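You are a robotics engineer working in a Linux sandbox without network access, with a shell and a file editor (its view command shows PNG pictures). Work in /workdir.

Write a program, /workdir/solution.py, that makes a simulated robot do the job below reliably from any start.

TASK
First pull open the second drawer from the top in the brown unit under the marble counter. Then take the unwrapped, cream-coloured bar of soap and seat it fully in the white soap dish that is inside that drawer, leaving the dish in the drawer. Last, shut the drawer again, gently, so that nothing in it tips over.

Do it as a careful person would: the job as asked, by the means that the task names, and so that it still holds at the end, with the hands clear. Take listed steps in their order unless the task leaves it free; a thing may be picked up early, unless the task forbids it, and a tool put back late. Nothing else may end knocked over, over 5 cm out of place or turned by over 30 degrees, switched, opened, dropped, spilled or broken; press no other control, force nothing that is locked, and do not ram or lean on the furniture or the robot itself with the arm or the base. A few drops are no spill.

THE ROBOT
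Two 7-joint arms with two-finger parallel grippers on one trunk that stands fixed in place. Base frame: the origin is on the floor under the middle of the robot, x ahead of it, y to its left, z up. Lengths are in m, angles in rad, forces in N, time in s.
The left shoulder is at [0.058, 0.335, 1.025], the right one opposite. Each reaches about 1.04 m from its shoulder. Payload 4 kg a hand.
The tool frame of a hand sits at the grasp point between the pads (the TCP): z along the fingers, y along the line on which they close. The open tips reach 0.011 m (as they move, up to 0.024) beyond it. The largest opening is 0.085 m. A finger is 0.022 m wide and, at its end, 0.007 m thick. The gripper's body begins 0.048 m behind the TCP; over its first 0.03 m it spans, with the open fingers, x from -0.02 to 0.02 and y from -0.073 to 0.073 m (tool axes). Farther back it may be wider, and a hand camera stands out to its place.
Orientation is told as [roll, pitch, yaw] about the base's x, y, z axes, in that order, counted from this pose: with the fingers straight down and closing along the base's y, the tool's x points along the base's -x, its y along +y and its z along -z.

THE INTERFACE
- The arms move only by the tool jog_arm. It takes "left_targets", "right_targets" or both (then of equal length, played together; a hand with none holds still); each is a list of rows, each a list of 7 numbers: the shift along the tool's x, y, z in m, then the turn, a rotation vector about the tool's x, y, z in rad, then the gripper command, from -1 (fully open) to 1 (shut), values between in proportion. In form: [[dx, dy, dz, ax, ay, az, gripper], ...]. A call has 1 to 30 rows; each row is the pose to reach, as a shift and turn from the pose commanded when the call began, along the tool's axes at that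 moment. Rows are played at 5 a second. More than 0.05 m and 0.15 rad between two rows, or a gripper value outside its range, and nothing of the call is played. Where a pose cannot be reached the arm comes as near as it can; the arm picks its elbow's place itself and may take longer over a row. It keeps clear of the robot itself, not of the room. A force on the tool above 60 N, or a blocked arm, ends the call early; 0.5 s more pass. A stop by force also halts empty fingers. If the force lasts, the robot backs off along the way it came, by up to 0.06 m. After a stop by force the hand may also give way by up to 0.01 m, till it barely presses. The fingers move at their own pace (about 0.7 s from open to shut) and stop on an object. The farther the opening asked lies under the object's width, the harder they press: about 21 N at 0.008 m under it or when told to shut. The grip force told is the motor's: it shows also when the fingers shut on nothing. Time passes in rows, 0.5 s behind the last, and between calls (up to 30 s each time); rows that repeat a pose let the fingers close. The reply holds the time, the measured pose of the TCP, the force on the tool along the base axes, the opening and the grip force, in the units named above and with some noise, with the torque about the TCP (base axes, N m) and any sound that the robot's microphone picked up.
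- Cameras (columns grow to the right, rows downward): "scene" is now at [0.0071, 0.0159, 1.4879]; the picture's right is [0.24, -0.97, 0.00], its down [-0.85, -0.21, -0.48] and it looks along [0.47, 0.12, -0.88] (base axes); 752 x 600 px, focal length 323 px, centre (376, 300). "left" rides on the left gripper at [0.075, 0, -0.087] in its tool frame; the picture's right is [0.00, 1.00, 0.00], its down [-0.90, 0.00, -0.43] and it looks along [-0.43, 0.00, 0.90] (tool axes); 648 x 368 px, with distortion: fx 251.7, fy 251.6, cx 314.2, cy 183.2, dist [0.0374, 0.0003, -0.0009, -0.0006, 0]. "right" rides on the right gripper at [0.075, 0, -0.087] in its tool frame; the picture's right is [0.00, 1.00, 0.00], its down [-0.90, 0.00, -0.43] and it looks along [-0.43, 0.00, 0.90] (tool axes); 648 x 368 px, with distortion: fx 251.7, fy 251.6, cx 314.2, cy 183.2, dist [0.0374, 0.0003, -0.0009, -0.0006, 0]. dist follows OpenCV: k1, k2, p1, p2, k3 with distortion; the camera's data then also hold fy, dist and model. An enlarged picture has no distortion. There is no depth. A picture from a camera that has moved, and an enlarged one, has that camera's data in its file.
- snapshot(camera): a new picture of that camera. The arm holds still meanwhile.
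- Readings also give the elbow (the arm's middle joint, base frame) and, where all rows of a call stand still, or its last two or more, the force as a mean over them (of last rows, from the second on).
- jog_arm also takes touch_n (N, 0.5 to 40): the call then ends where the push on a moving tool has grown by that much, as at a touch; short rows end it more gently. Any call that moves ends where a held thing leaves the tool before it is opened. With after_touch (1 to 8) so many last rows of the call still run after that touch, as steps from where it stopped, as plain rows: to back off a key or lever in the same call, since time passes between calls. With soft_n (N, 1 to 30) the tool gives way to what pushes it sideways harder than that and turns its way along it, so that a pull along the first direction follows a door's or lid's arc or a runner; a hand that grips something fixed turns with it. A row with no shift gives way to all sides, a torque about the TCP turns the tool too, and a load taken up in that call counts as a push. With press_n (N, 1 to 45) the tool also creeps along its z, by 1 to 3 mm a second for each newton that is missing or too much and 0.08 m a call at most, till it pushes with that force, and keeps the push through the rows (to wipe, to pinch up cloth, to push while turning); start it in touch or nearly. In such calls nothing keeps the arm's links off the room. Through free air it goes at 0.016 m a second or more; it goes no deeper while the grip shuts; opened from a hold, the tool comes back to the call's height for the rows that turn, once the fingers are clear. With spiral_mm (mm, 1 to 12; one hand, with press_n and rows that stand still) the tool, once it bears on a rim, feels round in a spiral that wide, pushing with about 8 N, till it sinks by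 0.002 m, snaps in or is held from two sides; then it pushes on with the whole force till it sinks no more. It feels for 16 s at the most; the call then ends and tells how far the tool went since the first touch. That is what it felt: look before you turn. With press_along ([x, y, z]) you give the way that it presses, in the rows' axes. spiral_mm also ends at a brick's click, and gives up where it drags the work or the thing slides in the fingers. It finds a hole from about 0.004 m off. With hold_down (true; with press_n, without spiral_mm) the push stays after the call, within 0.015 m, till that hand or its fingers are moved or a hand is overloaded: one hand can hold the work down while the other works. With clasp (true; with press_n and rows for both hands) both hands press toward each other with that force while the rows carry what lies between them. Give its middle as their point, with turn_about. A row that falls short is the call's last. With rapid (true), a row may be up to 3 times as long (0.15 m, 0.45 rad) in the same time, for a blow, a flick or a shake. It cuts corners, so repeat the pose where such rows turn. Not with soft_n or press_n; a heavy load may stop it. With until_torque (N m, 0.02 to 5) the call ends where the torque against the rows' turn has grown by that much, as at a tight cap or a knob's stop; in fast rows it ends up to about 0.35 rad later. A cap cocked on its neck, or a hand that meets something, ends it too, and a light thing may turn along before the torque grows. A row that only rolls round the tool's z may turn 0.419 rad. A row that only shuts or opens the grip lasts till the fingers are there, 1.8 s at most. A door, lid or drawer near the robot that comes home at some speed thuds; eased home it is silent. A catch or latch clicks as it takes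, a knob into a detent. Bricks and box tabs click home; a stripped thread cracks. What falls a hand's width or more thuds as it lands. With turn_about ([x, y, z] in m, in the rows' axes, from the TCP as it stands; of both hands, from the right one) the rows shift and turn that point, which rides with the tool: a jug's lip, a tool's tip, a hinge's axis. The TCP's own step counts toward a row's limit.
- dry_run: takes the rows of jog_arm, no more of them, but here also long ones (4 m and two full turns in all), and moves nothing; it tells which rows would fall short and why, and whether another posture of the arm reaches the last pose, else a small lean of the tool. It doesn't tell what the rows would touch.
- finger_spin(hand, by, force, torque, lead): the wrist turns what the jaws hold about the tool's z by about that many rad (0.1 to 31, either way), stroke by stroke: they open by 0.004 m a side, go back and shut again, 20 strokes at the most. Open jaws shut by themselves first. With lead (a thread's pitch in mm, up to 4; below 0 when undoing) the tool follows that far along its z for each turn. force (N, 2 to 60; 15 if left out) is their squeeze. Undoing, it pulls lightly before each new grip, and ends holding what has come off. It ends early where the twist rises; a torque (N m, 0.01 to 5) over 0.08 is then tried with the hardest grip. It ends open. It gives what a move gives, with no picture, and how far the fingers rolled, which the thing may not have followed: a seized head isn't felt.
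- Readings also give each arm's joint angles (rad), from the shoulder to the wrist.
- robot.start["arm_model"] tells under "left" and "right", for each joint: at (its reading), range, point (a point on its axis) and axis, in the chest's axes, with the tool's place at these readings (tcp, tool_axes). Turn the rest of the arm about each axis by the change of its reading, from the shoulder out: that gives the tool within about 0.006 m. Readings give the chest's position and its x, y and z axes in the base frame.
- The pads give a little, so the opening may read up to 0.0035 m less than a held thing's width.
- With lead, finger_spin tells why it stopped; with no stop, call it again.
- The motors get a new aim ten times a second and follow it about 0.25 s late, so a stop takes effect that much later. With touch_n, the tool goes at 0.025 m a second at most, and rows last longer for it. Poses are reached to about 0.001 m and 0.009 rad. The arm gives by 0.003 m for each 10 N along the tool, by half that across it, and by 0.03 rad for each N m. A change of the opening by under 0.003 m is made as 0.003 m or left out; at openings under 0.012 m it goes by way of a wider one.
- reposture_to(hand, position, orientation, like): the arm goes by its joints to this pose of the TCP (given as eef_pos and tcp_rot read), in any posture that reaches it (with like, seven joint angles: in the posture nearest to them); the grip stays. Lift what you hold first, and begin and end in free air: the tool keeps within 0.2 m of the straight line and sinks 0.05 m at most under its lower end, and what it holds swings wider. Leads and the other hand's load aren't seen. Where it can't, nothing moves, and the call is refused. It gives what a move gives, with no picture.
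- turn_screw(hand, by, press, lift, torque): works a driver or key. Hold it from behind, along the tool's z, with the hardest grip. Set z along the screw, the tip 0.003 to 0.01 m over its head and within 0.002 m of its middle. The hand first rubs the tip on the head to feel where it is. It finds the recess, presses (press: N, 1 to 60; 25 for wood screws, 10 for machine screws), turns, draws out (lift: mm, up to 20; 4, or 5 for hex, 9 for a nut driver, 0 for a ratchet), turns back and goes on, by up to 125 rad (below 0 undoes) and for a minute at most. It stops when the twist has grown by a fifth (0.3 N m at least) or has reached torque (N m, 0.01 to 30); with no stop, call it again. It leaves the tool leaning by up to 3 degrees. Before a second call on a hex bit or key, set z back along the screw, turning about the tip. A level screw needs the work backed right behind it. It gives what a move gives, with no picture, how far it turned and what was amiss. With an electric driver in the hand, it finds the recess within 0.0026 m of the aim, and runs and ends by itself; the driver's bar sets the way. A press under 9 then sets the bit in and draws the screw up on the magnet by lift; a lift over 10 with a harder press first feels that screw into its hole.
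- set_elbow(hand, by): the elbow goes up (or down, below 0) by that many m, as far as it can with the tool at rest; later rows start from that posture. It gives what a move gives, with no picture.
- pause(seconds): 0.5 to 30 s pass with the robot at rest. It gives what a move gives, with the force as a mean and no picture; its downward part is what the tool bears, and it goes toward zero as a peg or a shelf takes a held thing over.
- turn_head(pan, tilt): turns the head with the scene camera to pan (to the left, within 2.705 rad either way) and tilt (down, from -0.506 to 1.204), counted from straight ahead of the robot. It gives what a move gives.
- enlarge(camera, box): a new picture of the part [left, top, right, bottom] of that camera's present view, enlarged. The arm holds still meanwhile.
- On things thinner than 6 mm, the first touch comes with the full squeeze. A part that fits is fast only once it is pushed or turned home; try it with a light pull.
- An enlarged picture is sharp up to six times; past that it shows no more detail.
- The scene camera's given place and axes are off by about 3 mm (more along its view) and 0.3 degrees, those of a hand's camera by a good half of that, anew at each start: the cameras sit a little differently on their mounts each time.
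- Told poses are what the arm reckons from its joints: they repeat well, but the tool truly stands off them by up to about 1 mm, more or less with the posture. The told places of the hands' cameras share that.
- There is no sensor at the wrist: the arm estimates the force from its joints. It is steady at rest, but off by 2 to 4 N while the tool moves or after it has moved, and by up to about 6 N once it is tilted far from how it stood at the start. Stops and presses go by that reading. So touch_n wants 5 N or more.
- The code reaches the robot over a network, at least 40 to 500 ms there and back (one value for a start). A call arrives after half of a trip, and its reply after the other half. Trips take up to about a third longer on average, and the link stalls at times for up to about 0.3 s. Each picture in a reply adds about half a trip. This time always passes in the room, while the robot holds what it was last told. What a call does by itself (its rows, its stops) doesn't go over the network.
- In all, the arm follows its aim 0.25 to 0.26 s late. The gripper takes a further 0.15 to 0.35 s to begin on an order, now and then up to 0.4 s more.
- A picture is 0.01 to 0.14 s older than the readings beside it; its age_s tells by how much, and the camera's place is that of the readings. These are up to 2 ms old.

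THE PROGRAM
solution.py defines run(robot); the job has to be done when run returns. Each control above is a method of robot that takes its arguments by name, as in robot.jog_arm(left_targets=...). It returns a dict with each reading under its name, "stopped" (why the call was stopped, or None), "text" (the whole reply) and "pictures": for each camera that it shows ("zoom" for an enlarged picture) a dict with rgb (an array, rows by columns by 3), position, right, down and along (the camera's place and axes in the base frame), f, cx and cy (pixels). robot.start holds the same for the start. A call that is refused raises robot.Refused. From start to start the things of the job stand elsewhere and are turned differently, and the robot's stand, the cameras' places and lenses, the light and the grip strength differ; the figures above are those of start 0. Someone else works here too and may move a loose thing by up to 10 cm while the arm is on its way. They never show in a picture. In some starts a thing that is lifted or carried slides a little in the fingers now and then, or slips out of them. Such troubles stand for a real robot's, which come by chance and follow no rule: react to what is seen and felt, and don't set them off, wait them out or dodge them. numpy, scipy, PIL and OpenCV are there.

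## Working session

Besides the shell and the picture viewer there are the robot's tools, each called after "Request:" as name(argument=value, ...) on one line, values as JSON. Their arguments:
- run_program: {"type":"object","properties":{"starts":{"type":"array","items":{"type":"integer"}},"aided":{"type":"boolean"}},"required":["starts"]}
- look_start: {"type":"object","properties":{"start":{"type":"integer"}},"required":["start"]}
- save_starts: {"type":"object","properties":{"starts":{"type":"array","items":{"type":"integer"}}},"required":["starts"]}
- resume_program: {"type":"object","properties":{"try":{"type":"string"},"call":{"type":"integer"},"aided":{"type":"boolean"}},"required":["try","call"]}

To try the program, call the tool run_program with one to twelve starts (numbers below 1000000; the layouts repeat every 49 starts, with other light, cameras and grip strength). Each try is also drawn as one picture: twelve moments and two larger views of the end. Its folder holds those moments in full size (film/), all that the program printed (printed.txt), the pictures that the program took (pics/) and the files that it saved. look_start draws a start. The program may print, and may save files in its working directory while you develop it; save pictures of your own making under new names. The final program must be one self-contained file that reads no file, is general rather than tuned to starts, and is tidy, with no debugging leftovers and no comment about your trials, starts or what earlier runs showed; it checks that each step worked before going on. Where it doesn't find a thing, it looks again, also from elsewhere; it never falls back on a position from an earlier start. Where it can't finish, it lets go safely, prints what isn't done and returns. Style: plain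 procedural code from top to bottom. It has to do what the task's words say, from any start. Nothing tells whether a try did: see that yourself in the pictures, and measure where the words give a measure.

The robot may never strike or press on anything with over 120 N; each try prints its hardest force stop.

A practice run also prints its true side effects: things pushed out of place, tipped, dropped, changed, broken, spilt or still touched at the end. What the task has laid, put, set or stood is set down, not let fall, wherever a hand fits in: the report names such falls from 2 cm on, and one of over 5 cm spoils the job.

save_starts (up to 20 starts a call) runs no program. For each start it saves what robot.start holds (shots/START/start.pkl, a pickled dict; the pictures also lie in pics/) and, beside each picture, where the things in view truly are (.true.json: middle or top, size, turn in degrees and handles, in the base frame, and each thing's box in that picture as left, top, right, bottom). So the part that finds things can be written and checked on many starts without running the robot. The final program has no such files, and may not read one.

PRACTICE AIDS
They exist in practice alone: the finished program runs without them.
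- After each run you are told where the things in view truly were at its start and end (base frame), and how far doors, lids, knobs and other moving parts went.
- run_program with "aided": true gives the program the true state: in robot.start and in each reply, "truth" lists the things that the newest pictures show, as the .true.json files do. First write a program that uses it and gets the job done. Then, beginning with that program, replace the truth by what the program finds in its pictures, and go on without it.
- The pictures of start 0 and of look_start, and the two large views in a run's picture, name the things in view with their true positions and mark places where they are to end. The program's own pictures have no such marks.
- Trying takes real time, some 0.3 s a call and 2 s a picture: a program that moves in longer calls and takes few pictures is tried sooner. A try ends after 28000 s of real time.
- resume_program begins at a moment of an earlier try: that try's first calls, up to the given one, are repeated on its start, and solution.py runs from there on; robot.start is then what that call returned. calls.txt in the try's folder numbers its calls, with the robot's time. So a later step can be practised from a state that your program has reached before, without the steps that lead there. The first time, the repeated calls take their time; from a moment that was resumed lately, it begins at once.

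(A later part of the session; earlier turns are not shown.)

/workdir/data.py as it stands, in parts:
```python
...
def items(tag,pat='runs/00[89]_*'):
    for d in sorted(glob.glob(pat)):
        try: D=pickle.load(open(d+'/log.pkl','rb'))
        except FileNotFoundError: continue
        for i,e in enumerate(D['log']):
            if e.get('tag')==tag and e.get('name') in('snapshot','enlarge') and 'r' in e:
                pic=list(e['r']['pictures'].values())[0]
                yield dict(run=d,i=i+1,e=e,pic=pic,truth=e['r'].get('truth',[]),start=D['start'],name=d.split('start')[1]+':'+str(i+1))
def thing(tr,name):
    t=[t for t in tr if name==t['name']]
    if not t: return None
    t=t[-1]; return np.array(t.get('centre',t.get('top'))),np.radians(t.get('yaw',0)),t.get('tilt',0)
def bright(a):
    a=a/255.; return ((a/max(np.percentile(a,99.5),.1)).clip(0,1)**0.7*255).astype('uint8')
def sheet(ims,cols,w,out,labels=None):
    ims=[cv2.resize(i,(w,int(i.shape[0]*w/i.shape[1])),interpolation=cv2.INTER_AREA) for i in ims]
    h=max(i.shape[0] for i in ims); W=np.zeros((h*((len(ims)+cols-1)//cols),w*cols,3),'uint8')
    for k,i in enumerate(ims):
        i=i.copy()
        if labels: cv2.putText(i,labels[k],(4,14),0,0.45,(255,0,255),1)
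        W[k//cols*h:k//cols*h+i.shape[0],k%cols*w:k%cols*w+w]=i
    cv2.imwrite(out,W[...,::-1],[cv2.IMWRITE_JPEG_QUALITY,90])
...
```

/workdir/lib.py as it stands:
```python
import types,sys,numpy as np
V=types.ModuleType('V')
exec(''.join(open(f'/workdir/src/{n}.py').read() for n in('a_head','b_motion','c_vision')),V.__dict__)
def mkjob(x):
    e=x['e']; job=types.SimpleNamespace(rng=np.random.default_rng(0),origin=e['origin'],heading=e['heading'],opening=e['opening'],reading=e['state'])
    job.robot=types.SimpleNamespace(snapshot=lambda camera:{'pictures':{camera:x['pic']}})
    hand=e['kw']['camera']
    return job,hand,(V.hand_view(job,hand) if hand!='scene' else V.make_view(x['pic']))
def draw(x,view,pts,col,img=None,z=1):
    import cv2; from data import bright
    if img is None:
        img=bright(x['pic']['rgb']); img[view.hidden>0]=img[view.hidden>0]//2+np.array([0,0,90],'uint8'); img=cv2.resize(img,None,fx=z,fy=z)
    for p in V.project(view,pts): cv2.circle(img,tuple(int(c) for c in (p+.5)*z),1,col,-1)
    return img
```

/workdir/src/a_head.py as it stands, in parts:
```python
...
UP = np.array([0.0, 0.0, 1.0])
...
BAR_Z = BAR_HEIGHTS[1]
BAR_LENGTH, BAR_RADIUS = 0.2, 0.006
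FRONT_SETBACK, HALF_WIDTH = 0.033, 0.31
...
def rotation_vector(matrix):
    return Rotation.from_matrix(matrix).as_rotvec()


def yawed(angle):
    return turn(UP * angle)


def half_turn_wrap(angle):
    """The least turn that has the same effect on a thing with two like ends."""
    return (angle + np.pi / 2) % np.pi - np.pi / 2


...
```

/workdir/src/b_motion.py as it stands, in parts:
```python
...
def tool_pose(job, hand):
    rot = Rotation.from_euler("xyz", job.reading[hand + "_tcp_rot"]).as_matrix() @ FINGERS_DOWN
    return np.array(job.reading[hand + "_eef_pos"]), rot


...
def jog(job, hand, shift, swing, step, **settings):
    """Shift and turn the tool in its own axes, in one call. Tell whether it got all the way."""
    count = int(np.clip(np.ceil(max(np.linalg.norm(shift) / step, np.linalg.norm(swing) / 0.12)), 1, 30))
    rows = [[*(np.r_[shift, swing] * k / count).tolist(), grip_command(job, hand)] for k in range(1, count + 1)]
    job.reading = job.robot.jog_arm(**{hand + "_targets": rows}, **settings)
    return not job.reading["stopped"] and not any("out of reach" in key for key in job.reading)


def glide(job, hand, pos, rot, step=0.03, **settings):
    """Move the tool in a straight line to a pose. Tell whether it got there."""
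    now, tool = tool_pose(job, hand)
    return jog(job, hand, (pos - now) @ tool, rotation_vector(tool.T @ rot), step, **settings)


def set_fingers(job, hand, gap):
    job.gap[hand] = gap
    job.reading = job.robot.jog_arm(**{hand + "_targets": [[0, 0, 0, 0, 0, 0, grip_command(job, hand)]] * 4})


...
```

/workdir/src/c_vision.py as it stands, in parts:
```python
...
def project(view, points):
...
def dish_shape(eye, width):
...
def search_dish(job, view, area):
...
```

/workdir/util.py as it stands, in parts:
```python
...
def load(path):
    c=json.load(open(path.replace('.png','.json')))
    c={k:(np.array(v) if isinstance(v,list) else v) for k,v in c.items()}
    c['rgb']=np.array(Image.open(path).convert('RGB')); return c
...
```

View /workdir/pics/t_h2.jpg

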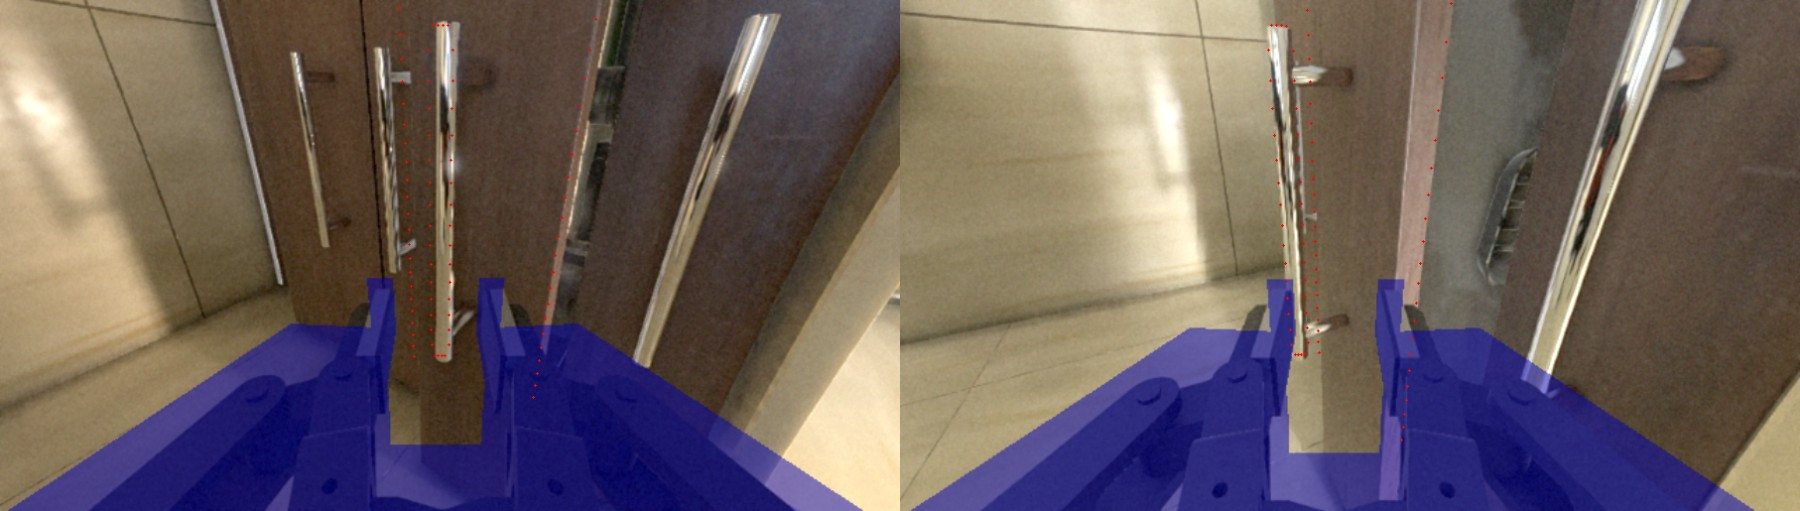

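```bash
cd /workdir && python3 - <<'EOF'
from lib import *; from data import *
np.set_printoptions(precision=1,suppress=True,linewidth=200)
for d in sorted(glob.glob('runs/00[89]_*')):
    D=pickle.load(open(d+'/log.pkl','rb')); L=D['log']; print(d)
    h='left' if 'left_targets' in L[8]['kw'] else 'right'
    job=types.SimpleNamespace(reading=L[8]['r'],origin=L[8]['origin'],heading=L[8]['heading']); p0,R0=V.tool_pose(job,h); U=V.yawed(job.heading)
    for i in(8,9,10):
        r=L[i]['r']; job.reading=r; p,R=V.tool_pose(job,h)
        print('  ',i+1,(p-p0)@U*1000,'rot',np.degrees(V.rotation_vector(R@R0.T)@U),'F',np.array(r[h+'_contact_force'])@U,'M',np.array(r[h+'_moment'])@U,r[h+'_finger_gap'],r[h+'_grasp_force'],r['stopped'],r.get('heard',''))
EOF
```

```text
runs/008_start0
   9 [0. 0. 0.] rot [0. 0. 0.] F [-1.1 -0.2  1.2] M [-0.  -0.1  0. ] 0.0115 20.5 None 
   10 [-28.1   0.    0.1] rot [-0.2 -0.2 -0.2] F [ 7.9 -0.6 -1.1] M [ 0.1 -0.2  0.2] 0.0115 20.8 None 
   11 [-128.1   -0.1    0. ] rot [-0.1 -0.1 -0.2] F [ 5.7 -0.8 -1.9] M [ 0.1 -0.3  0.1] 0.0115 21.0 None 
runs/009_start17
   9 [0. 0. 0.] rot [0. 0. 0.] F [-3.9 -3.1  4.1] M [0.8 0.2 0.6] 0.0116 33.9 None 
   10 [-22.8   1.9   2.4] rot [ 0.2 -0.7  0.7] F [ 6.  -3.7 -1.4] M [ 0.8 -0.   0.6] 0.0116 33.9 None 
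   11 [-123.7    1.9    2.7] rot [ 0.1 -0.6  0.4] F [ 4.7 -6.6 -1.9] M [0.9 0.1 0.6] 0.0116 34.2 None 
runs/009_start2
   9 [0. 0. 0.] rot [0. 0. 0.] F [0.7 3.  0.1] M [-0.7  0.2 -0.1] 0.0115 32.2 None 
   10 [-26.9   0.1  -0.2] rot [-0.2 -0.2 -0.3] F [9.8 1.1 1.4] M [-0.7  0.6 -0. ] 0.0115 31.2 None 
   11 [-127.2   -0.2    0. ] rot [-0.1 -0.2 -0.2] F [6.9 0.8 2. ] M [-0.5  0.6 -0.1] 0.0115 32.3 None 
runs/009_start22
   9 [0. 0. 0.] rot [0. 0. 0.] F [2.8 1.6 1.3] M [-0.3  0.2  0.2] 0.0115 32.8 None 
   10 [-27.    0.    0.1] rot [-0.3 -0.2 -0.3] F [8.8 1.2 0.2] M [-0.2  0.  -0.1] 0.0115 32.6 None 
   11 [-127.7    0.     0.3] rot [-0.3 -0.2 -0.2] F [8.3 1.3 0.3] M [-0.3  0.3 -0. ] 0.0115 32.9 None 
runs/009_start24
   9 [0. 0. 0.] rot [0. 0. 0.] F [ 1.6 -2.4 -1.1] M [-0.1  0.   0.1] 0.0116 34.8 None 
   10 [-26.9   0.4   0.1] rot [ 0.  -0.2  0.2] F [ 8.  -5.  -1.7] M [ 0.1 -0.1  0.2] 0.0116 35.3 None 
   11 [-126.3    0.     0.1] rot [ 0.1 -0.1  0.1] F [ 6.4 -4.3 -0.8] M [0.3 0.  0.3] 0.0116 34.9 None 
runs/009_start25
   9 [0. 0. 0.] rot [0. 0. 0.] F [ 0.4 -1.  -2.2] M [-0.   0.1  0.1] 0.0115 21.3 None 
   10 [-22.    0.1   4.4] rot [-0.1 -0.9 -0.2] F [10.5  1.7 -3.3] M [ 0.3 -0.1 -0.1] 0.0115 21.0 None 
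   11 [-124.7    0.     4.6] rot [-0.  -0.7  0.1] F [ 9.1  0.4 -1.9] M [0.3 0.3 0. ] 0.0115 21.7 None 
runs/009_start26
   9 [0. 0. 0.] rot [0. 0. 0.] F [ 0.2 -0.9  0.1] M [ 0. -0.  0.] 0.0115 24.7 None 
   10 [-14.1   0.9   6.1] rot [-0.3 -1.3 -0.6] F [26.6 -1.3 -5.7] M [-0.1 -0.3 -0.3] 0.0115 25.5 None 
   11 [-124.2    0.6    6.3] rot [ 0.  -0.9 -0. ] F [8.7 1.2 2.7] M [ 0.1 -0.2  0.1] 0.0115 24.5 None 
runs/009_start3
   9 [0. 0. 0.] rot [0. 0. 0.] F [-1.3  3.1  2.8] M [-0.3  0.  -0.3] 0.0115 34.0 None 
   10 [-26.7   0.1  -0.3] rot [-0.2 -0.2 -0.4] F [8.3 2.4 1.8] M [-0.2  0.1 -0.4] 0.0115 34.1 None 
   11 [-127.1    0.6   -0.3] rot [-0.2 -0.2 -0.2] F [7.  3.7 1.8] M [-0.2  0.2 -0.5] 0.0115 34.0 None 
runs/009_start30
   9 [0. 0. 0.] rot [0. 0. 0.] F [2.1 1.3 2.7] M [-0.2  0.4  0.1] 0.0118 25.0 None 
   10 [-25.1   0.4   0.6] rot [-0.2 -0.3 -0.5] F [ 9.1  0.9 -1.3] M [-0.3  0.2 -0.1] 0.0118 24.9 None 
   11 [-125.1    0.4    0.6] rot [-0.1 -0.4 -0.3] F [ 8.8  2.5 -0.8] M [-0.2  0.4  0.1] 0.0118 24.5 None 
runs/009_start35
   9 [0. 0. 0.] rot [0. 0. 0.] F [-4.2 -1.3  0.2] M [ 0.2 -0.1 -0.2] 0.0117 29.3 None 
   10 [-26.5  -0.1   0. ] rot [-0.3 -0.3 -0.3] F [ 4.5 -1.6 -1.2] M [ 0.2 -0.3 -0.1] 0.0117 29.5 None 
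   11 [-127.1   -0.2   -0.1] rot [-0.2 -0.3 -0.3] F [ 1.3  0.4 -1.4] M [ 0.1 -0.4 -0.5] 0.0117 28.8 None 
runs/009_start4
   9 [0. 0. 0.] rot [0. 0. 0.] F [-5.  -0.3  5.5] M [0.5 0.2 0.4] 0.0117 29.8 None 
   10 [-9.2  2.5  4.6] rot [ 0.4 -1.1  0.9] F [23.5 -6.1 -5.9] M [ 0.5  0.1 -0.1] 0.0117 29.8 None 
   11 [-92.1   3.3   6.3] rot [ 0.2 -1.   0.6] F [5.8 2.5 4.2] M [0.2 0.  0.1] 0.0117 29.5 None 
runs/009_start6
   9 [0. 0. 0.] rot [0. 0. 0.] F [ 1.9 -2.5  3. ] M [ 0.2 -0.1  0.5] 0.0116 29.7 None 
   10 [-26.1   0.2   0.3] rot [ 0.1 -0.4 -0. ] F [ 9.6 -1.8  2. ] M [0.1 0.1 0.3] 0.0116 29.8 None 
   11 [-126.7    0.3    0.1] rot [ 0.2 -0.4  0.2] F [ 8.7 -2.8  3.9] M [0.3 0.1 0.8] 0.0116 29.2 None 
runs/009_start8
   9 [0. 0. 0.] rot [0. 0. 0.] F [-0.8 -0.5 -0.2] M [ 0.1 -0.4  0.6] 0.0115 24.9 None 
   10 [-26.2  -0.2   0.7] rot [-0.2 -0.2 -0.3] F [ 8.6 -0.4 -1.2] M [ 0.1 -0.1  0.5] 0.0115 24.7 None 
   11 [-127.2   -0.2    0.7] rot [-0.3 -0.1 -0.3] F [ 5.9 -0.8 -1.6] M [ 0.2 -0.2  0.5] 0.0115 24.7 None 
```

```bash
cd /workdir && cat > ex3.py <<'EOF'
def run(robot):
    np.set_printoptions(precision=1,suppress=True,linewidth=200)
    job=SimpleNamespace(robot=robot,reading=robot.start,gap={'right':0.0,'left':0.0})
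    h='right' if robot.start['right_finger_gap']<0.03 else 'left'
    p0,R0=tool_pose(job,h); inward=R0[:,2]*[1,1,0]; inward/=np.linalg.norm(inward); U=np.column_stack([inward,np.cross(UP,inward),UP])
    for k in range(10):
        jog(job,h,(-0.004*inward-DIP*0.004*UP)@R0,np.zeros(3),0.002)
        r=job.reading; p,R=tool_pose(job,h)
        print(k,(p-p0)@U*1000,'rot',round(np.degrees(rotation_vector(R@R0.T)@U)[1],1),'F',np.array(r[h+'_contact_force'])@U,r[h+'_finger_gap'],r['stopped'],r.get('heard',''))
    job.gap[h]=0.032; set_fingers(job,h,0.032); r=job.reading; p,R=tool_pose(job,h); print('open',(p-p0)@U*1000,'F',np.array(r[h+'_contact_force'])@U)
EOF
(cat src/a_head.py src/b_motion.py; echo "DIP=0"; cat ex3.py) > solution.py; ls runs | tail -15
```

```text
006_start9
007_start2
008_start0
009_start17
009_start2
009_start22
009_start24
009_start25
009_start26
009_start3
009_start30
009_start35
009_start4
009_start6
009_start8
```

Request:
resume_program(try="009_start26", call=9)

```text
start 26: the program ran to its end; ended at 35 s after 11 calls; force stops 0; side effects: none; picture: runs/010_start26/film.png
truly, at the start (base frame, m): second vanity drawer middle [0.87, 0.258, 0.538], slid to 0.0 (shut 0.0, open 0.575); bar of soap middle [0.856, 0.15, 0.763], turned 46.0 degrees
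truly, at the end (base frame, m): second vanity drawer middle [0.87, 0.258, 0.538], slid to 0.0003 (shut 0.0, open 0.575); bar of soap middle [0.856, 0.15, 0.763], turned 46.0 degrees; top vanity drawer middle [0.87, 0.258, 0.653], slid to 0.0 (shut 0.0, open 0.575); third vanity drawer middle [0.87, 0.258, 0.423], slid to 0.0 (shut 0.0, open 0.575); lid middle [0.852, 0.325, 0.578], turned -45.0 degrees
truly, parts that move: second vanity drawer slides from 0 (shut) to 575 (open) mm: 0 at the start, 0 to 3 on the way, 0.3 at the end; top vanity drawer slides from 0 (shut) to 575 (open) mm: 0 at the start, 0 to 0 on the way, 0 at the end; third vanity drawer slides from 0 (shut) to 575 (open) mm: 0 at the start, 0 to 0 on the way, 0 at the end; bottom vanity drawer slides from 0 (shut) to 575 (open) mm: 0 at the start, 0 to 0 on the way, 0 at the end
0 [-0.3  0.2 -0.1] rot -0.2 F [ 6.6 -4.  -0.1] 0.0115 None 
1 [-0.7  0.4 -0.3] rot -0.2 F [11.8 -5.6 -0.1] 0.0115 None 
2 [-1.3  0.8 -0.3] rot -0.4 F [18.  -6.2 -1.6] 0.0115 None 
3 [-1.7  1.  -0.2] rot -0.5 F [22.8 -7.4 -3.9] 0.0115 None 
4 [-4.6  1.4  1.6] rot -0.7 F [23.6 -5.6 -1.4] 0.0115 None 
5 [-6.9  1.9  3.1] rot -0.8 F [24.8 -5.6 -6.3] 0.0115 None 
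6 [-8.7  2.1  3.8] rot -1.0 F [27.6 -6.4 -6.6] 0.0115 None 
7 [-12.    2.6   5.7] rot -1.5 F [27.4 -3.9 -3.9] 0.0115 None 
8 [-15.2   2.2   7.2] rot -1.7 F [28.  -4.1 -2.1] 0.0115 None 
9 [-17.9   2.3   8.4] rot -1.9 F [28.9 -3.4 -0.1] 0.0115 None 
open [-15.5   1.    8.9] F [ 0.5 -0.5 -0.5]
```

```bash
cd /workdir && (cat src/a_head.py src/b_motion.py; echo "DIP=0.6"; cat ex3.py) > solution.py
```

```text
(no output)
```

Request:
resume_program(try="009_start26", call=9)

```text
start 26: the program ran to its end; ended at 38 s after 11 calls; force stops 0; side effects: none; picture: runs/011_start26/film.png
truly, at the start (base frame, m): second vanity drawer middle [0.87, 0.258, 0.538], slid to 0.0 (shut 0.0, open 0.575); bar of soap middle [0.856, 0.15, 0.763], turned 46.0 degrees
truly, at the end (base frame, m): second vanity drawer middle [0.87, 0.258, 0.538], slid to 0.0005 (shut 0.0, open 0.575); bar of soap middle [0.856, 0.15, 0.763], turned 46.0 degrees; top vanity drawer middle [0.87, 0.258, 0.653], slid to 0.0 (shut 0.0, open 0.575); third vanity drawer middle [0.87, 0.258, 0.423], slid to 0.0 (shut 0.0, open 0.575); bottom vanity drawer middle [0.861, 0.249, 0.228], slid to 0.0 (shut 0.0, open 0.575)
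truly, parts that move: second vanity drawer slides from 0 (shut) to 575 (open) mm: 0 at the start, 0 to 2.4 on the way, 0.5 at the end; top vanity drawer slides from 0 (shut) to 575 (open) mm: 0 at the start, 0 to 0 on the way, 0 at the end; third vanity drawer slides from 0 (shut) to 575 (open) mm: 0 at the start, 0 to 0 on the way, 0 at the end; bottom vanity drawer slides from 0 (shut) to 575 (open) mm: 0 at the start, 0 to 0 on the way, 0 at the end
0 [-0.   0.1 -0.1] rot -0.4 F [ 5.  -1.9  1.5] 0.0115 None 
1 [-0.3  0.2 -0.1] rot -0.6 F [ 9.3 -2.1  2.6] 0.0115 None 
2 [-0.5  0.3 -0.2] rot -1.0 F [12.2 -1.5  5. ] 0.0115 None 
3 [-0.9  0.6 -0.3] rot -1.2 F [17.2 -1.8  5.4] 0.0115 None 
4 [-1.2  0.7 -0.4] rot -1.7 F [21.2 -1.5  7.5] 0.0115 None 
5 [-1.7  0.8 -0.3] rot -1.8 F [24.4 -1.3  8.8] 0.0115 None 
6 [-2.2  1.1 -0.3] rot -2.2 F [28.1 -0.6 11.3] 0.0115 None 
7 [-2.3  1.3 -0.3] rot -2.5 F [31.9 -0.6 12.7] 0.0115 None 
8 [-1.5  0.7 -0.2] rot -2.8 F [ 7.8 -6.7 -0.8] 0.0115 stopped in row 3 (right hand): the arm was blocked (hand on something outside); the commanded pose is now the measured one 
9 [-1.6  0.8 -0.2] rot -3.1 F [12.5 -6.5 -0.7] 0.0115 None 
open [-1.   0.2 -0.4] F [-1.3 -0.3 -1.3]
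```

```bash
cd /workdir && cat > ex3.py <<'EOF'
def run(robot):
    np.set_printoptions(precision=1,suppress=True,linewidth=200)
    job=SimpleNamespace(robot=robot,reading=robot.start,gap={'right':0.0,'left':0.0})
    h='right' if robot.start['right_finger_gap']<0.03 else 'left'
    p0,R0=tool_pose(job,h); inward=R0[:,2]*[1,1,0]; inward/=np.linalg.norm(inward); U=np.column_stack([inward,np.cross(UP,inward),UP])
    def show(k):
        r=job.reading; p,R=tool_pose(job,h)
        print(k,(p-p0)@U*1000,'rot',round(np.degrees(rotation_vector(R@R0.T)@U)[1],1),'F',np.array(r[h+'_contact_force'])@U,r[h+'_finger_gap'],str(r['stopped'])[:60],r.get('heard',''))
    for name,dip,step,kw in VARIANTS(R0):
        jog(job,h,(-0.05*inward-dip*0.05*UP)@R0,np.zeros(3),step,**kw); show(name)
        out=(p0-tool_pose(job,h)[0])@inward
        job.gap[h]=0.032; set_fingers(job,h,0.032); show('   open')
        t=[t for t in robot.snapshot(camera=h)['truth'] if t['name'].startswith('second')][0]
        out=(p0+0.006*R0[:,2]-t['handles'][0])@inward; print('   truly out',round(out*1000,1))
        glide(job,h,p0-out*inward,R0,0.005); set_fingers(job,h,0.0)
        if out>0.004: glide(job,h,p0+0.004*inward,R0,0.003); show('   home')
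        set_fingers(job,h,0.032); glide(job,h,p0,R0,0.005); set_fingers(job,h,0.0)
def VARIANTS(R0):
    return [('straight fast',0,0.007,{}),('dip.25 fast',0.25,0.007,{}),('dip.25 slow',0.25,0.002,{}),('dip.25 v.fast',0.25,0.013,{}),
            ('press 12 slow',0,0.002,dict(press_n=12,press_along=(-UP@R0).tolist())),('press 15 mid',0,0.004,dict(press_n=15,press_along=(-UP@R0).tolist()))]
EOF
(cat src/a_head.py src/b_motion.py; cat ex3.py) > solution.py
```

```text
(no output)
```

Request:
resume_program(try="009_start26", call=9, aided=true)

```text
start 26: the program ran to its end; ended at 134 s after 54 calls; force stops 0; side effects: drawers drawer3 is still touched; picture: runs/012_start26/film.png
truly, at the start (base frame, m): second vanity drawer middle [0.87, 0.258, 0.538], slid to 0.0 (shut 0.0, open 0.575); bar of soap middle [0.856, 0.15, 0.763], turned 46.0 degrees
truly, at the end (base frame, m): second vanity drawer middle [0.87, 0.258, 0.538], slid to 0.0007 (shut 0.0, open 0.575); bar of soap middle [0.856, 0.15, 0.763], turned 46.0 degrees; top vanity drawer middle [0.87, 0.258, 0.653], slid to 0.0 (shut 0.0, open 0.575); third vanity drawer middle [0.87, 0.258, 0.423], slid to 0.0 (shut 0.0, open 0.575); bottom vanity drawer middle [0.861, 0.249, 0.228], slid to 0.0 (shut 0.0, open 0.575)
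truly, parts that move: second vanity drawer slides from 0 (shut) to 575 (open) mm: 0 at the start, 0 to 39.9 on the way, 0.7 at the end; top vanity drawer slides from 0 (shut) to 575 (open) mm: 0 at the start, 0 to 0 on the way, 0 at the end; third vanity drawer slides from 0 (shut) to 575 (open) mm: 0 at the start, 0 to 0 on the way, 0 at the end; bottom vanity drawer slides from 0 (shut) to 575 (open) mm: 0 at the start, 0 to 0 on the way, 0 at the end
straight fast [-33.4  13.4   5.5] rot -1.6 F [16.3 12.3  7. ] 0.0115 None 
   open [-33.2  13.4   5.5] rot -1.6 F [ 0.7 -1.6 -0.4] 0.0317 None 
   truly out 23.5
   home [-11.3 -20.   -0.3] rot 0.7 F [-11.3 -22.2   1.8] 0.0115 None click
dip.25 fast [-16.3  32.9  -1.7] rot -2.3 F [20.7 15.6 19. ] 0.0115 None 
   open [-16.3  32.7  -1.6] rot -2.2 F [ 2.1 -1.  -0.1] 0.0324 None 
   truly out 28.5
   home [-10.2 -21.7  -3.3] rot 0.9 F [ -1.4 -26.3   3.7] 0.0112 None 
dip.25 slow [-22.8  35.3   0. ] rot -2.8 F [20.7 14.2 27.8] 0.0115 None 
   open [-36.2  26.6 -11.5] rot -1.1 F [10.1  2.  13.4] 0.0353 None 
   truly out 34.6
   home [ -6.9 -19.1  -3.4] rot 1.0 F [ -2.4 -23.8  -0.6] 0.0112 None 
dip.25 v.fast [-24.2  31.6   2.3] rot -3.2 F [17.4 16.7 22.5] 0.0115 None 
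   open [-35.9  19.9  -7.7] rot -1.1 F [8.9 0.9 8.1] 0.0335 None 
   truly out 28.5
   home [ -7.  -16.5  -2.9] rot 0.7 F [ -2.9 -21.2  -3.2] 0.0115 None 
press 12 slow [-23.3  32.7   0.4] rot -2.2 F [20.  15.5 14.6] 0.0115 None 
   open [-41.1  17.6  -7.3] rot -0.5 F [ 5.  -0.3  4. ] 0.0331 None 
   truly out 30.9
   home [ -4.2 -15.4  -3.8] rot 0.6 F [ -2.2 -18.3 -11.3] 0.0112 None 
press 15 mid [-17.9  22.6   1.2] rot -3.5 F [18.9 14.6 26.1] 0.0115 None 
   open [-30.8  12.1  -9.4] rot -1.9 F [ 9.9  1.4 10.9] 0.0338 None 
   truly out 22.3
   home [ -6.7 -14.   -2.1] rot 0.7 F [ -3.1 -17.4   4.4] 0.0115 None
```

```bash
cd /workdir && sed -i 's/inward=R0\[:,2\]\*\[1,1,0\];/inward=R0[:,1]*[1,1,0]*np.sign(R0[2,1]);/' ex3.py && python3 - <<'EOF'
s=open('/workdir/ex3.py').read()
s=s[:s.index('def VARIANTS')]+'''def VARIANTS(R0):
    return [('straight fast',0,0.007,{}),('dip.15 fast',0.15,0.007,{}),('dip.15 slow',0.15,0.002,{}),('dip.3 slow',0.3,0.002,{}),
            ('press 12 slow',0,0.002,dict(press_n=12,press_along=(-UP@R0).tolist())),('straight slow',0,0.002,{})]
'''
s=s.replace("out=(p0+0.006*R0[:,2]-t['handles'][0])@inward","out=(p0-t['handles'][0])@inward+0.004")
open('/workdir/ex3.py','w').write(s)
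EOF
grep -n "inward=" ex3.py; (cat src/a_head.py src/b_motion.py; cat ex3.py) > solution.py
```

```text
5:    p0,R0=tool_pose(job,h); inward=R0[:,1]*[1,1,0]*np.sign(R0[2,1]); inward/=np.linalg.norm(inward); U=np.column_stack([inward,np.cross(UP,inward),UP])
```

Request:
resume_program(try="009_start26", call=9, aided=true)

```text
start 26: the program ran to its end; ended at 140 s after 54 calls; force stops 0; side effects: drawers drawer3 is still touched; picture: runs/013_start26/film.png
truly, at the start (base frame, m): second vanity drawer middle [0.87, 0.258, 0.538], slid to 0.0 (shut 0.0, open 0.575); bar of soap middle [0.856, 0.15, 0.763], turned 46.0 degrees
truly, at the end (base frame, m): second vanity drawer middle [0.87, 0.258, 0.538], slid to 0.0002 (shut 0.0, open 0.575); bar of soap middle [0.856, 0.15, 0.763], turned 46.0 degrees; top vanity drawer middle [0.87, 0.258, 0.653], slid to 0.0 (shut 0.0, open 0.575); third vanity drawer middle [0.87, 0.258, 0.423], slid to 0.0 (shut 0.0, open 0.575); bottom vanity drawer middle [0.861, 0.249, 0.228], slid to 0.0 (shut 0.0, open 0.575)
truly, parts that move: second vanity drawer slides from 0 (shut) to 575 (open) mm: 0 at the start, 0 to 49.9 on the way, 0.2 at the end; top vanity drawer slides from 0 (shut) to 575 (open) mm: 0 at the start, 0 to 0 on the way, 0 at the end; third vanity drawer slides from 0 (shut) to 575 (open) mm: 0 at the start, 0 to 0 on the way, 0 at the end; bottom vanity drawer slides from 0 (shut) to 575 (open) mm: 0 at the start, 0 to 0 on the way, 0 at the end
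straight fast [-44.7   0.6   3.8] rot -0.9 F [ 8.1 -0.1  2.6] 0.0115 None 
   open [-44.6   0.6   3.8] rot -0.9 F [ 1.8 -0.5 -0.1] 0.0317 None 
   truly out 36.7
   home [-0.1 -0.9  0. ] rot 0.2 F [-6.9 -0.6  7. ] 0.0115 None click
dip.15 fast [-40.    1.7  -0.5] rot -1.0 F [ 9.3  1.6 11.2] 0.0115 None 
   open [-40.    1.7  -0.4] rot -1.0 F [ 2.1  0.1 -0.2] 0.0324 None 
   truly out 38.1
   home [ 0.1 -1.2 -0.3] rot 0.2 F [-6.9 -0.5 16.2] 0.0115 None click
dip.15 slow [-41.5   1.2  -2.4] rot -0.6 F [11.5  1.3 18.5] 0.0112 None 
   open [-41.5   1.2  -2.3] rot -0.5 F [ 3.2 -0.8  0.2] 0.032 None 
   truly out 42.4
   home [ 0.2 -0.1 -0.9] rot 0.2 F [-0.1  1.4 17.8] 0.0115 None click
dip.3 slow [-40.   -0.7  -2.1] rot -1.1 F [12.1  2.5 30.8] 0.0112 None 
   open [-46.1  -0.3 -12.8] rot -0.1 F [ 7.6  1.6 19.1] 0.0364 None 
   truly out 41.0
   home [ 1.1 -1.  -1.8] rot 0.3 F [ 2.5 -0.1 16.9] 0.0115 None 
press 12 slow [-49.1   1.5  -0.8] rot 0.1 F [ 9.5 -0.1 12.6] 0.0115 None 
   open [-49.    1.5  -0.8] rot 0.1 F [ 2.3 -0.4  0.5] 0.0324 None 
   truly out 48.0
   home [-0.1  0.1 -0.1] rot 0.1 F [-5.9  1.7 16.1] 0.0115 None click
straight slow [-45.2  -0.2  -2.2] rot 0.1 F [ 8.4  1.5 10.8] 0.0112 None 
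   open [-45.1  -0.3  -2.1] rot -0.0 F [1.6 0.3 0.9] 0.032 None 
   truly out 46.6
   home [-0.3 -0.3  0. ] rot 0.3 F [-5.2  2.3 16.8] 0.0115 None click
```

```bash
cd /workdir && cat > t_handle.py <<'EOF'
from lib import *; from data import *
J=[lambda s:np.tanh(s[...,0]/1.0-s[...,2]/0.12), lambda s:np.tanh(s[...,0]/2.0-s[...,2]/0.15+0*s[...,1]), lambda s:np.tanh(-s[...,2]/0.15)]
for x in items('handle'):
    job,hand,view=mkjob(x)
    t=[t for t in x['truth'] if t['name'].startswith('second')]
    Ht=np.array(t[0]['handles'][0]); R=V.yawed(job.heading); out=[]
    sh=V.open_front_shape if job.opening>0.04 else V.handles_shape
    for j in J:
        f=V.fit(job,view,sh,j,Ht+R@[0.005,0.003,0],R,[.03,0,0,0,0,0],(.002,.0015,.0012,.0012))
        g=V.fit(job,view,sh,j,Ht+R@[0.03,0.003,0],R,[.014,0,0,0,0,0],(.002,.0015,.0012,.0012))
        h=V.fit(job,view,sh,j,Ht+R@[-0.03,0.003,0],R,[.014,0,0,0,0,0],(.002,.0015,.0012,.0012))
        out+=[((f.pos-Ht)@R*1000).round(1)[0],f's{f.score:.2f} ({max(g.score,h.score):.2f}) |']
    print(x['name'],f'o{job.opening:.2f}',*out)
EOF
python3 t_handle.py
```

```text
0:6 o0.00 -1.8 s0.59 (0.29) | -1.7 s0.49 (0.24) | -1.7 s0.40 (0.20) |
0:40 o0.35 -1.7 s0.51 (0.24) | -1.7 s0.45 (0.20) | -1.7 s0.37 (0.16) |
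17:6 o0.00 -1.5 s0.43 (0.26) | -1.5 s0.39 (0.23) | -1.5 s0.34 (0.20) |
17:18 o0.19 -15.9 s0.36 (0.36) | -15.6 s0.31 (0.31) | -15.5 s0.26 (0.26) |
17:86 o0.35 11.0 s0.37 (0.37) | 11.0 s0.31 (0.31) | 11.0 s0.25 (0.25) |
17:102 o0.08 4.8 s0.31 (0.20) | 5.1 s0.29 (0.19) | 5.3 s0.22 (0.20) |
2:6 o0.00 -0.1 s0.50 (0.07) | -0.2 s0.39 (0.06) | -0.2 s0.29 (0.06) |
2:88 o0.35 1.9 s0.56 (0.25) | 2.0 s0.49 (0.20) | 2.0 s0.41 (0.16) |
22:6 o0.00 -2.0 s0.42 (0.27) | -2.0 s0.37 (0.21) | -1.9 s0.31 (0.14) |
22:59 o0.35 2.8 s0.64 (0.29) | 2.8 s0.56 (0.26) | 2.8 s0.45 (0.25) |
24:6 o0.00 -1.0 s0.38 (0.15) | -0.8 s0.34 (0.13) | -0.8 s0.30 (0.12) |
24:18 o0.15 -3.0 s0.28 (0.36) | -3.1 s0.24 (0.31) | -3.2 s0.21 (0.25) |
25:6 o0.00 -1.1 s0.50 (0.11) | -1.8 s0.45 (0.09) | -2.1 s0.39 (0.06) |
25:19 o0.27 -1.0 s0.36 (0.28) | -1.0 s0.32 (0.26) | -1.0 s0.30 (0.24) |
25:55 o0.35 7.0 s0.29 (0.28) | -1.8 s0.31 (0.26) | -1.9 s0.30 (0.23) |
25:68 o0.08 -0.4 s0.31 (0.29) | -0.3 s0.30 (0.26) | -0.2 s0.29 (0.28) |
25:80 o-0.00 -1.2 s0.49 (0.11) | -2.3 s0.44 (0.09) | -2.4 s0.38 (0.05) |
26:6 o0.00 1.7 s0.72 (0.16) | 1.6 s0.62 (0.12) | 1.3 s0.51 (0.09) |
26:88 o0.35 0.9 s0.54 (0.18) | 1.3 s0.48 (0.16) | 1.0 s0.40 (0.16) |
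26:105 o-0.00 0.3 s0.58 (0.14) | 0.1 s0.50 (0.11) | -0.1 s0.44 (0.07) |
3:6 o0.00 -0.9 s0.46 (0.07) | -1.0 s0.41 (0.06) | -0.9 s0.35 (0.07) |
3:40 o0.35 -0.8 s0.57 (0.24) | -0.8 s0.49 (0.20) | -0.8 s0.42 (0.17) |
30:6 o0.00 -0.4 s0.53 (0.22) | -0.6 s0.46 (0.18) | -0.6 s0.40 (0.14) |
30:39 o0.31 -7.1 s0.48 (0.26) | -6.9 s0.44 (0.25) | -6.8 s0.38 (0.22) |
35:6 o0.00 -2.1 s0.37 (0.19) | -3.1 s0.31 (0.16) | -3.1 s0.25 (0.14) |
35:40 o0.35 -0.2 s0.60 (0.25) | -0.3 s0.51 (0.22) | -0.3 s0.41 (0.22) |
4:6 o0.00 0.5 s0.48 (0.25) | 0.7 s0.41 (0.23) | 0.7 s0.35 (0.19) |
4:17 o0.09 -15.7 s0.43 (0.43) | -15.5 s0.37 (0.37) | -15.2 s0.28 (0.28) |
6:6 o0.00 -2.5 s0.48 (0.12) | -2.6 s0.40 (0.09) | -2.6 s0.31 (0.07) |
6:18 o0.22 -1.9 s0.28 (0.23) | -2.0 s0.24 (0.21) | -2.2 s0.22 (0.17) |
8:6 o0.00 -1.0 s0.60 (0.21) | -1.2 s0.51 (0.18) | -1.2 s0.41 (0.14) |
8:40 o0.35 -0.7 s0.58 (0.22) | -0.8 s0.53 (0.17) | -0.8 s0.45 (0.13) |
```

```bash
cd /workdir && sed -i 's/BAR_LENGTH, BAR_RADIUS = 0.2, 0.006/BAR_LENGTH, BAR_RADIUS = 0.205, 0.006/' src/a_head.py && cat > t_dish.py <<'EOF'
from lib import *; from data import *
import time
tag=sys.argv[1]; ims=[];labs=[]
for x in items(tag):
    job,hand,view=mkjob(x)
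    d=thing(x['truth'],'soap dish')
    area=(0.09-job.opening,0.3-job.opening,-0.26,0.26)
    t0=time.time(); f=V.search_dish(job,view,area); R=V.yawed(job.heading)
    s=f"{x['name']} o{job.opening:.2f} s{f.score:.2f} seen{f.seen:.2f} {time.time()-t0:.1f}s"
    if d: s+=f" err {((f.pos-d[0])@R*1000)[:2].round(1).tolist()} {np.degrees(V.half_turn_wrap(f.yaw-d[1])):.1f} z{d[0][2]}"
    print(s)
    a,b=V.dish_shape(None,0.0); img=draw(x,view,f.pos+a[:60:2]@f.rot.T,(255,0,0))
    c=V.project(view,f.pos).astype(int); r=int(0.11*view.focal[0]/np.linalg.norm(f.pos-view.eye))
    ims.append(cv2.getRectSubPix(img,(2*r,2*r),(float(c[0]),float(c[1])))); labs.append(x['name'])
sheet(ims[:21],7,260,'pics/t_dish.jpg',labs)
EOF
python3 t_dish.py drawer
```

```text
0:18 o0.35 s0.79 seen1.00 0.2s err [4.2, 0.5] -0.2 z0.542
17:30 o0.35 s0.32 seen1.00 0.2s err [91.8, -225.9] -78.2 z0.542
17:52 o0.35 s0.59 seen1.00 0.2s err [2.2, -0.8] 0.4 z0.54
17:61 o0.35 s0.32 seen1.00 0.2s err [91.8, -225.9] -78.1 z0.542
2:18 o0.35 s0.73 seen1.00 0.2s err [6.1, -3.6] 0.6 z0.542
2:30 o0.35 s0.74 seen1.00 0.2s err [6.0, -3.5] 1.0 z0.542
2:42 o0.35 s0.74 seen1.00 0.2s err [5.9, -3.5] 0.1 z0.542
2:62 o0.35 s0.74 seen1.00 0.2s err [6.0, -3.7] 0.2 z0.542
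22:18 o0.35 s0.81 seen1.00 0.2s err [3.0, -4.4] 0.3 z0.542
22:37 o0.35 s0.82 seen1.00 0.2s err [2.9, -4.4] 0.1 z0.542
24:28 o0.32 s0.62 seen1.00 0.2s err [-0.2, 1.4] 0.7 z0.54
25:29 o0.35 s0.71 seen1.00 0.2s err [1.7, 3.1] -0.0 z0.542
26:18 o0.35 s0.28 seen1.00 0.2s err [-75.3, -277.5] 0.0 z0.542
26:33 o0.35 s0.28 seen1.00 0.2s err [-57.6, -294.6] 88.5 z0.54
26:53 o0.35 s0.27 seen1.00 0.2s err [-57.5, -294.4] 87.9 z0.54
26:64 o0.35 s0.28 seen1.00 0.2s err [-58.1, -294.7] 89.0 z0.542
3:18 o0.35 s0.74 seen1.00 0.2s err [0.8, -6.1] -1.2 z0.542
30:17 o0.31 s0.75 seen1.00 0.2s err [2.4, -6.5] -0.5 z0.542
35:18 o0.35 s0.82 seen1.00 0.2s err [0.3, -11.8] 0.9 z0.542
4:28 o0.28 s0.29 seen1.00 0.2s err [-97.1, 256.2] 10.8 z0.54
6:30 o0.34 s0.66 seen1.00 0.2s err [-0.8, 2.3] 0.4 z0.54
8:18 o0.35 s0.66 seen1.00 0.2s err [4.3, 1.3] -0.3 z0.542
```

View /workdir/pics/t_dish.jpg

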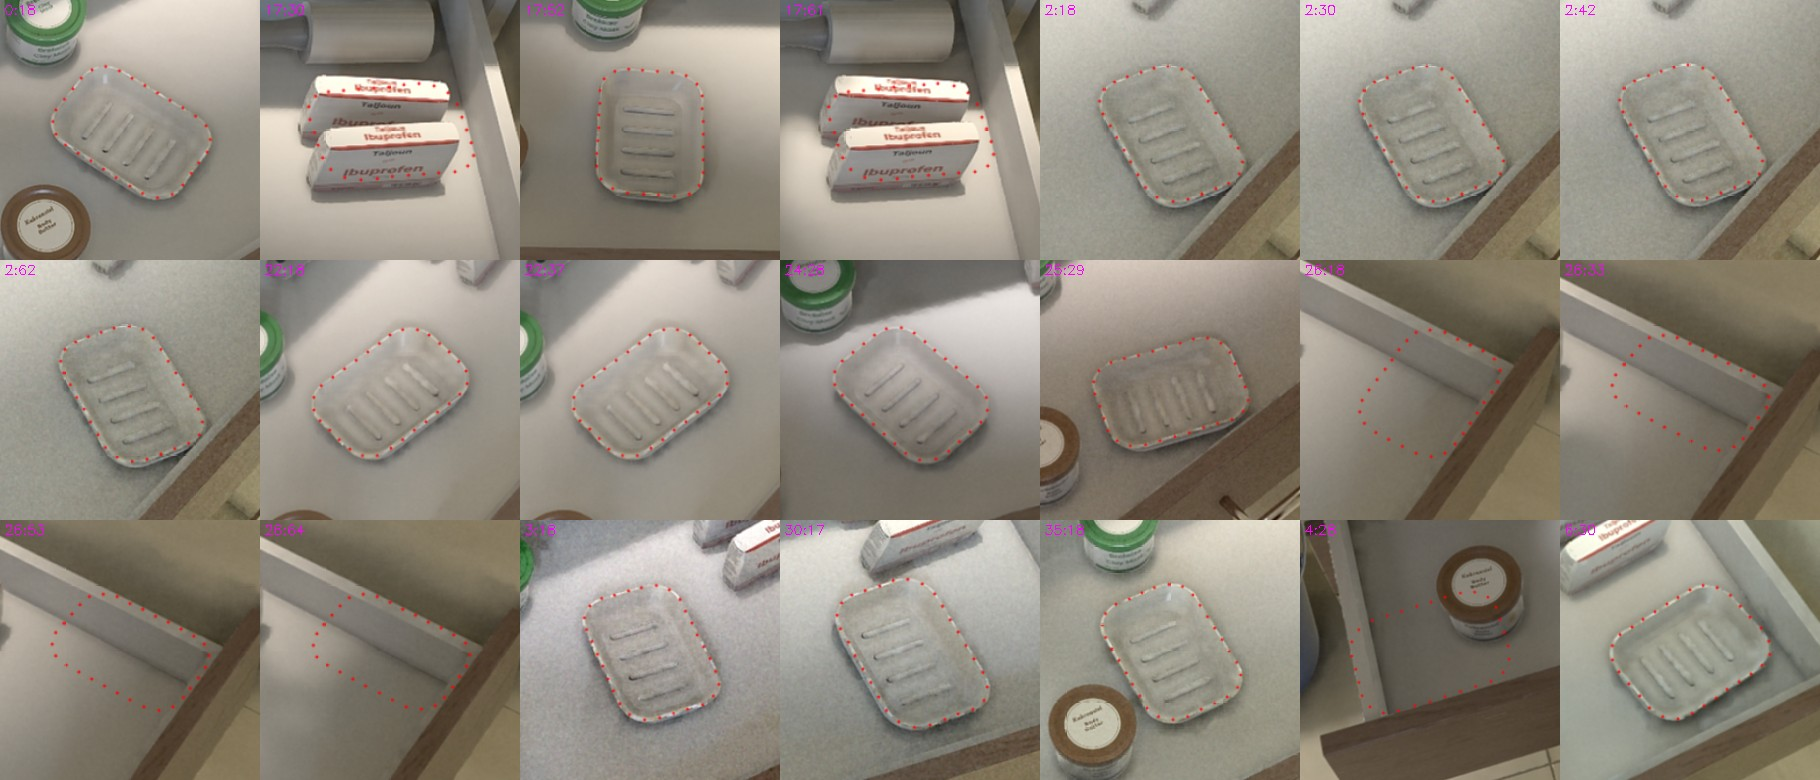

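```bash
cd /workdir && python3 - <<'EOF'
from lib import *; from data import *
ims=[]
for x in items('drawer'):
    if x['name'] in('17:30','26:18','4:28'):
        job,hand,view=mkjob(x); d=thing(x['truth'],'soap dish')
        f=V.fit(job,view,V.dish_shape,V.judge_dish,np.r_[d[0][:2],V.RIM_Z],V.yawed(d[1]),[.01,.01,0,0,0,.1],(.002,.0015,.0015))
        print(x['name'],f.score,x['pic']['rgb'].shape,view.focal)
        ims.append(bright(x['pic']['rgb']))
sheet(ims,3,660,'pics/t_d2.jpg')
EOF
```

```text
17:30 0.5318382978439331 (600, 752, 3) [1245.2 1245.2]
26:18 0.7097529768943787 (600, 752, 3) [1220.3 1220.3]
4:28 0.5178213715553284 (600, 752, 3) [1246.5 1246.5]
```

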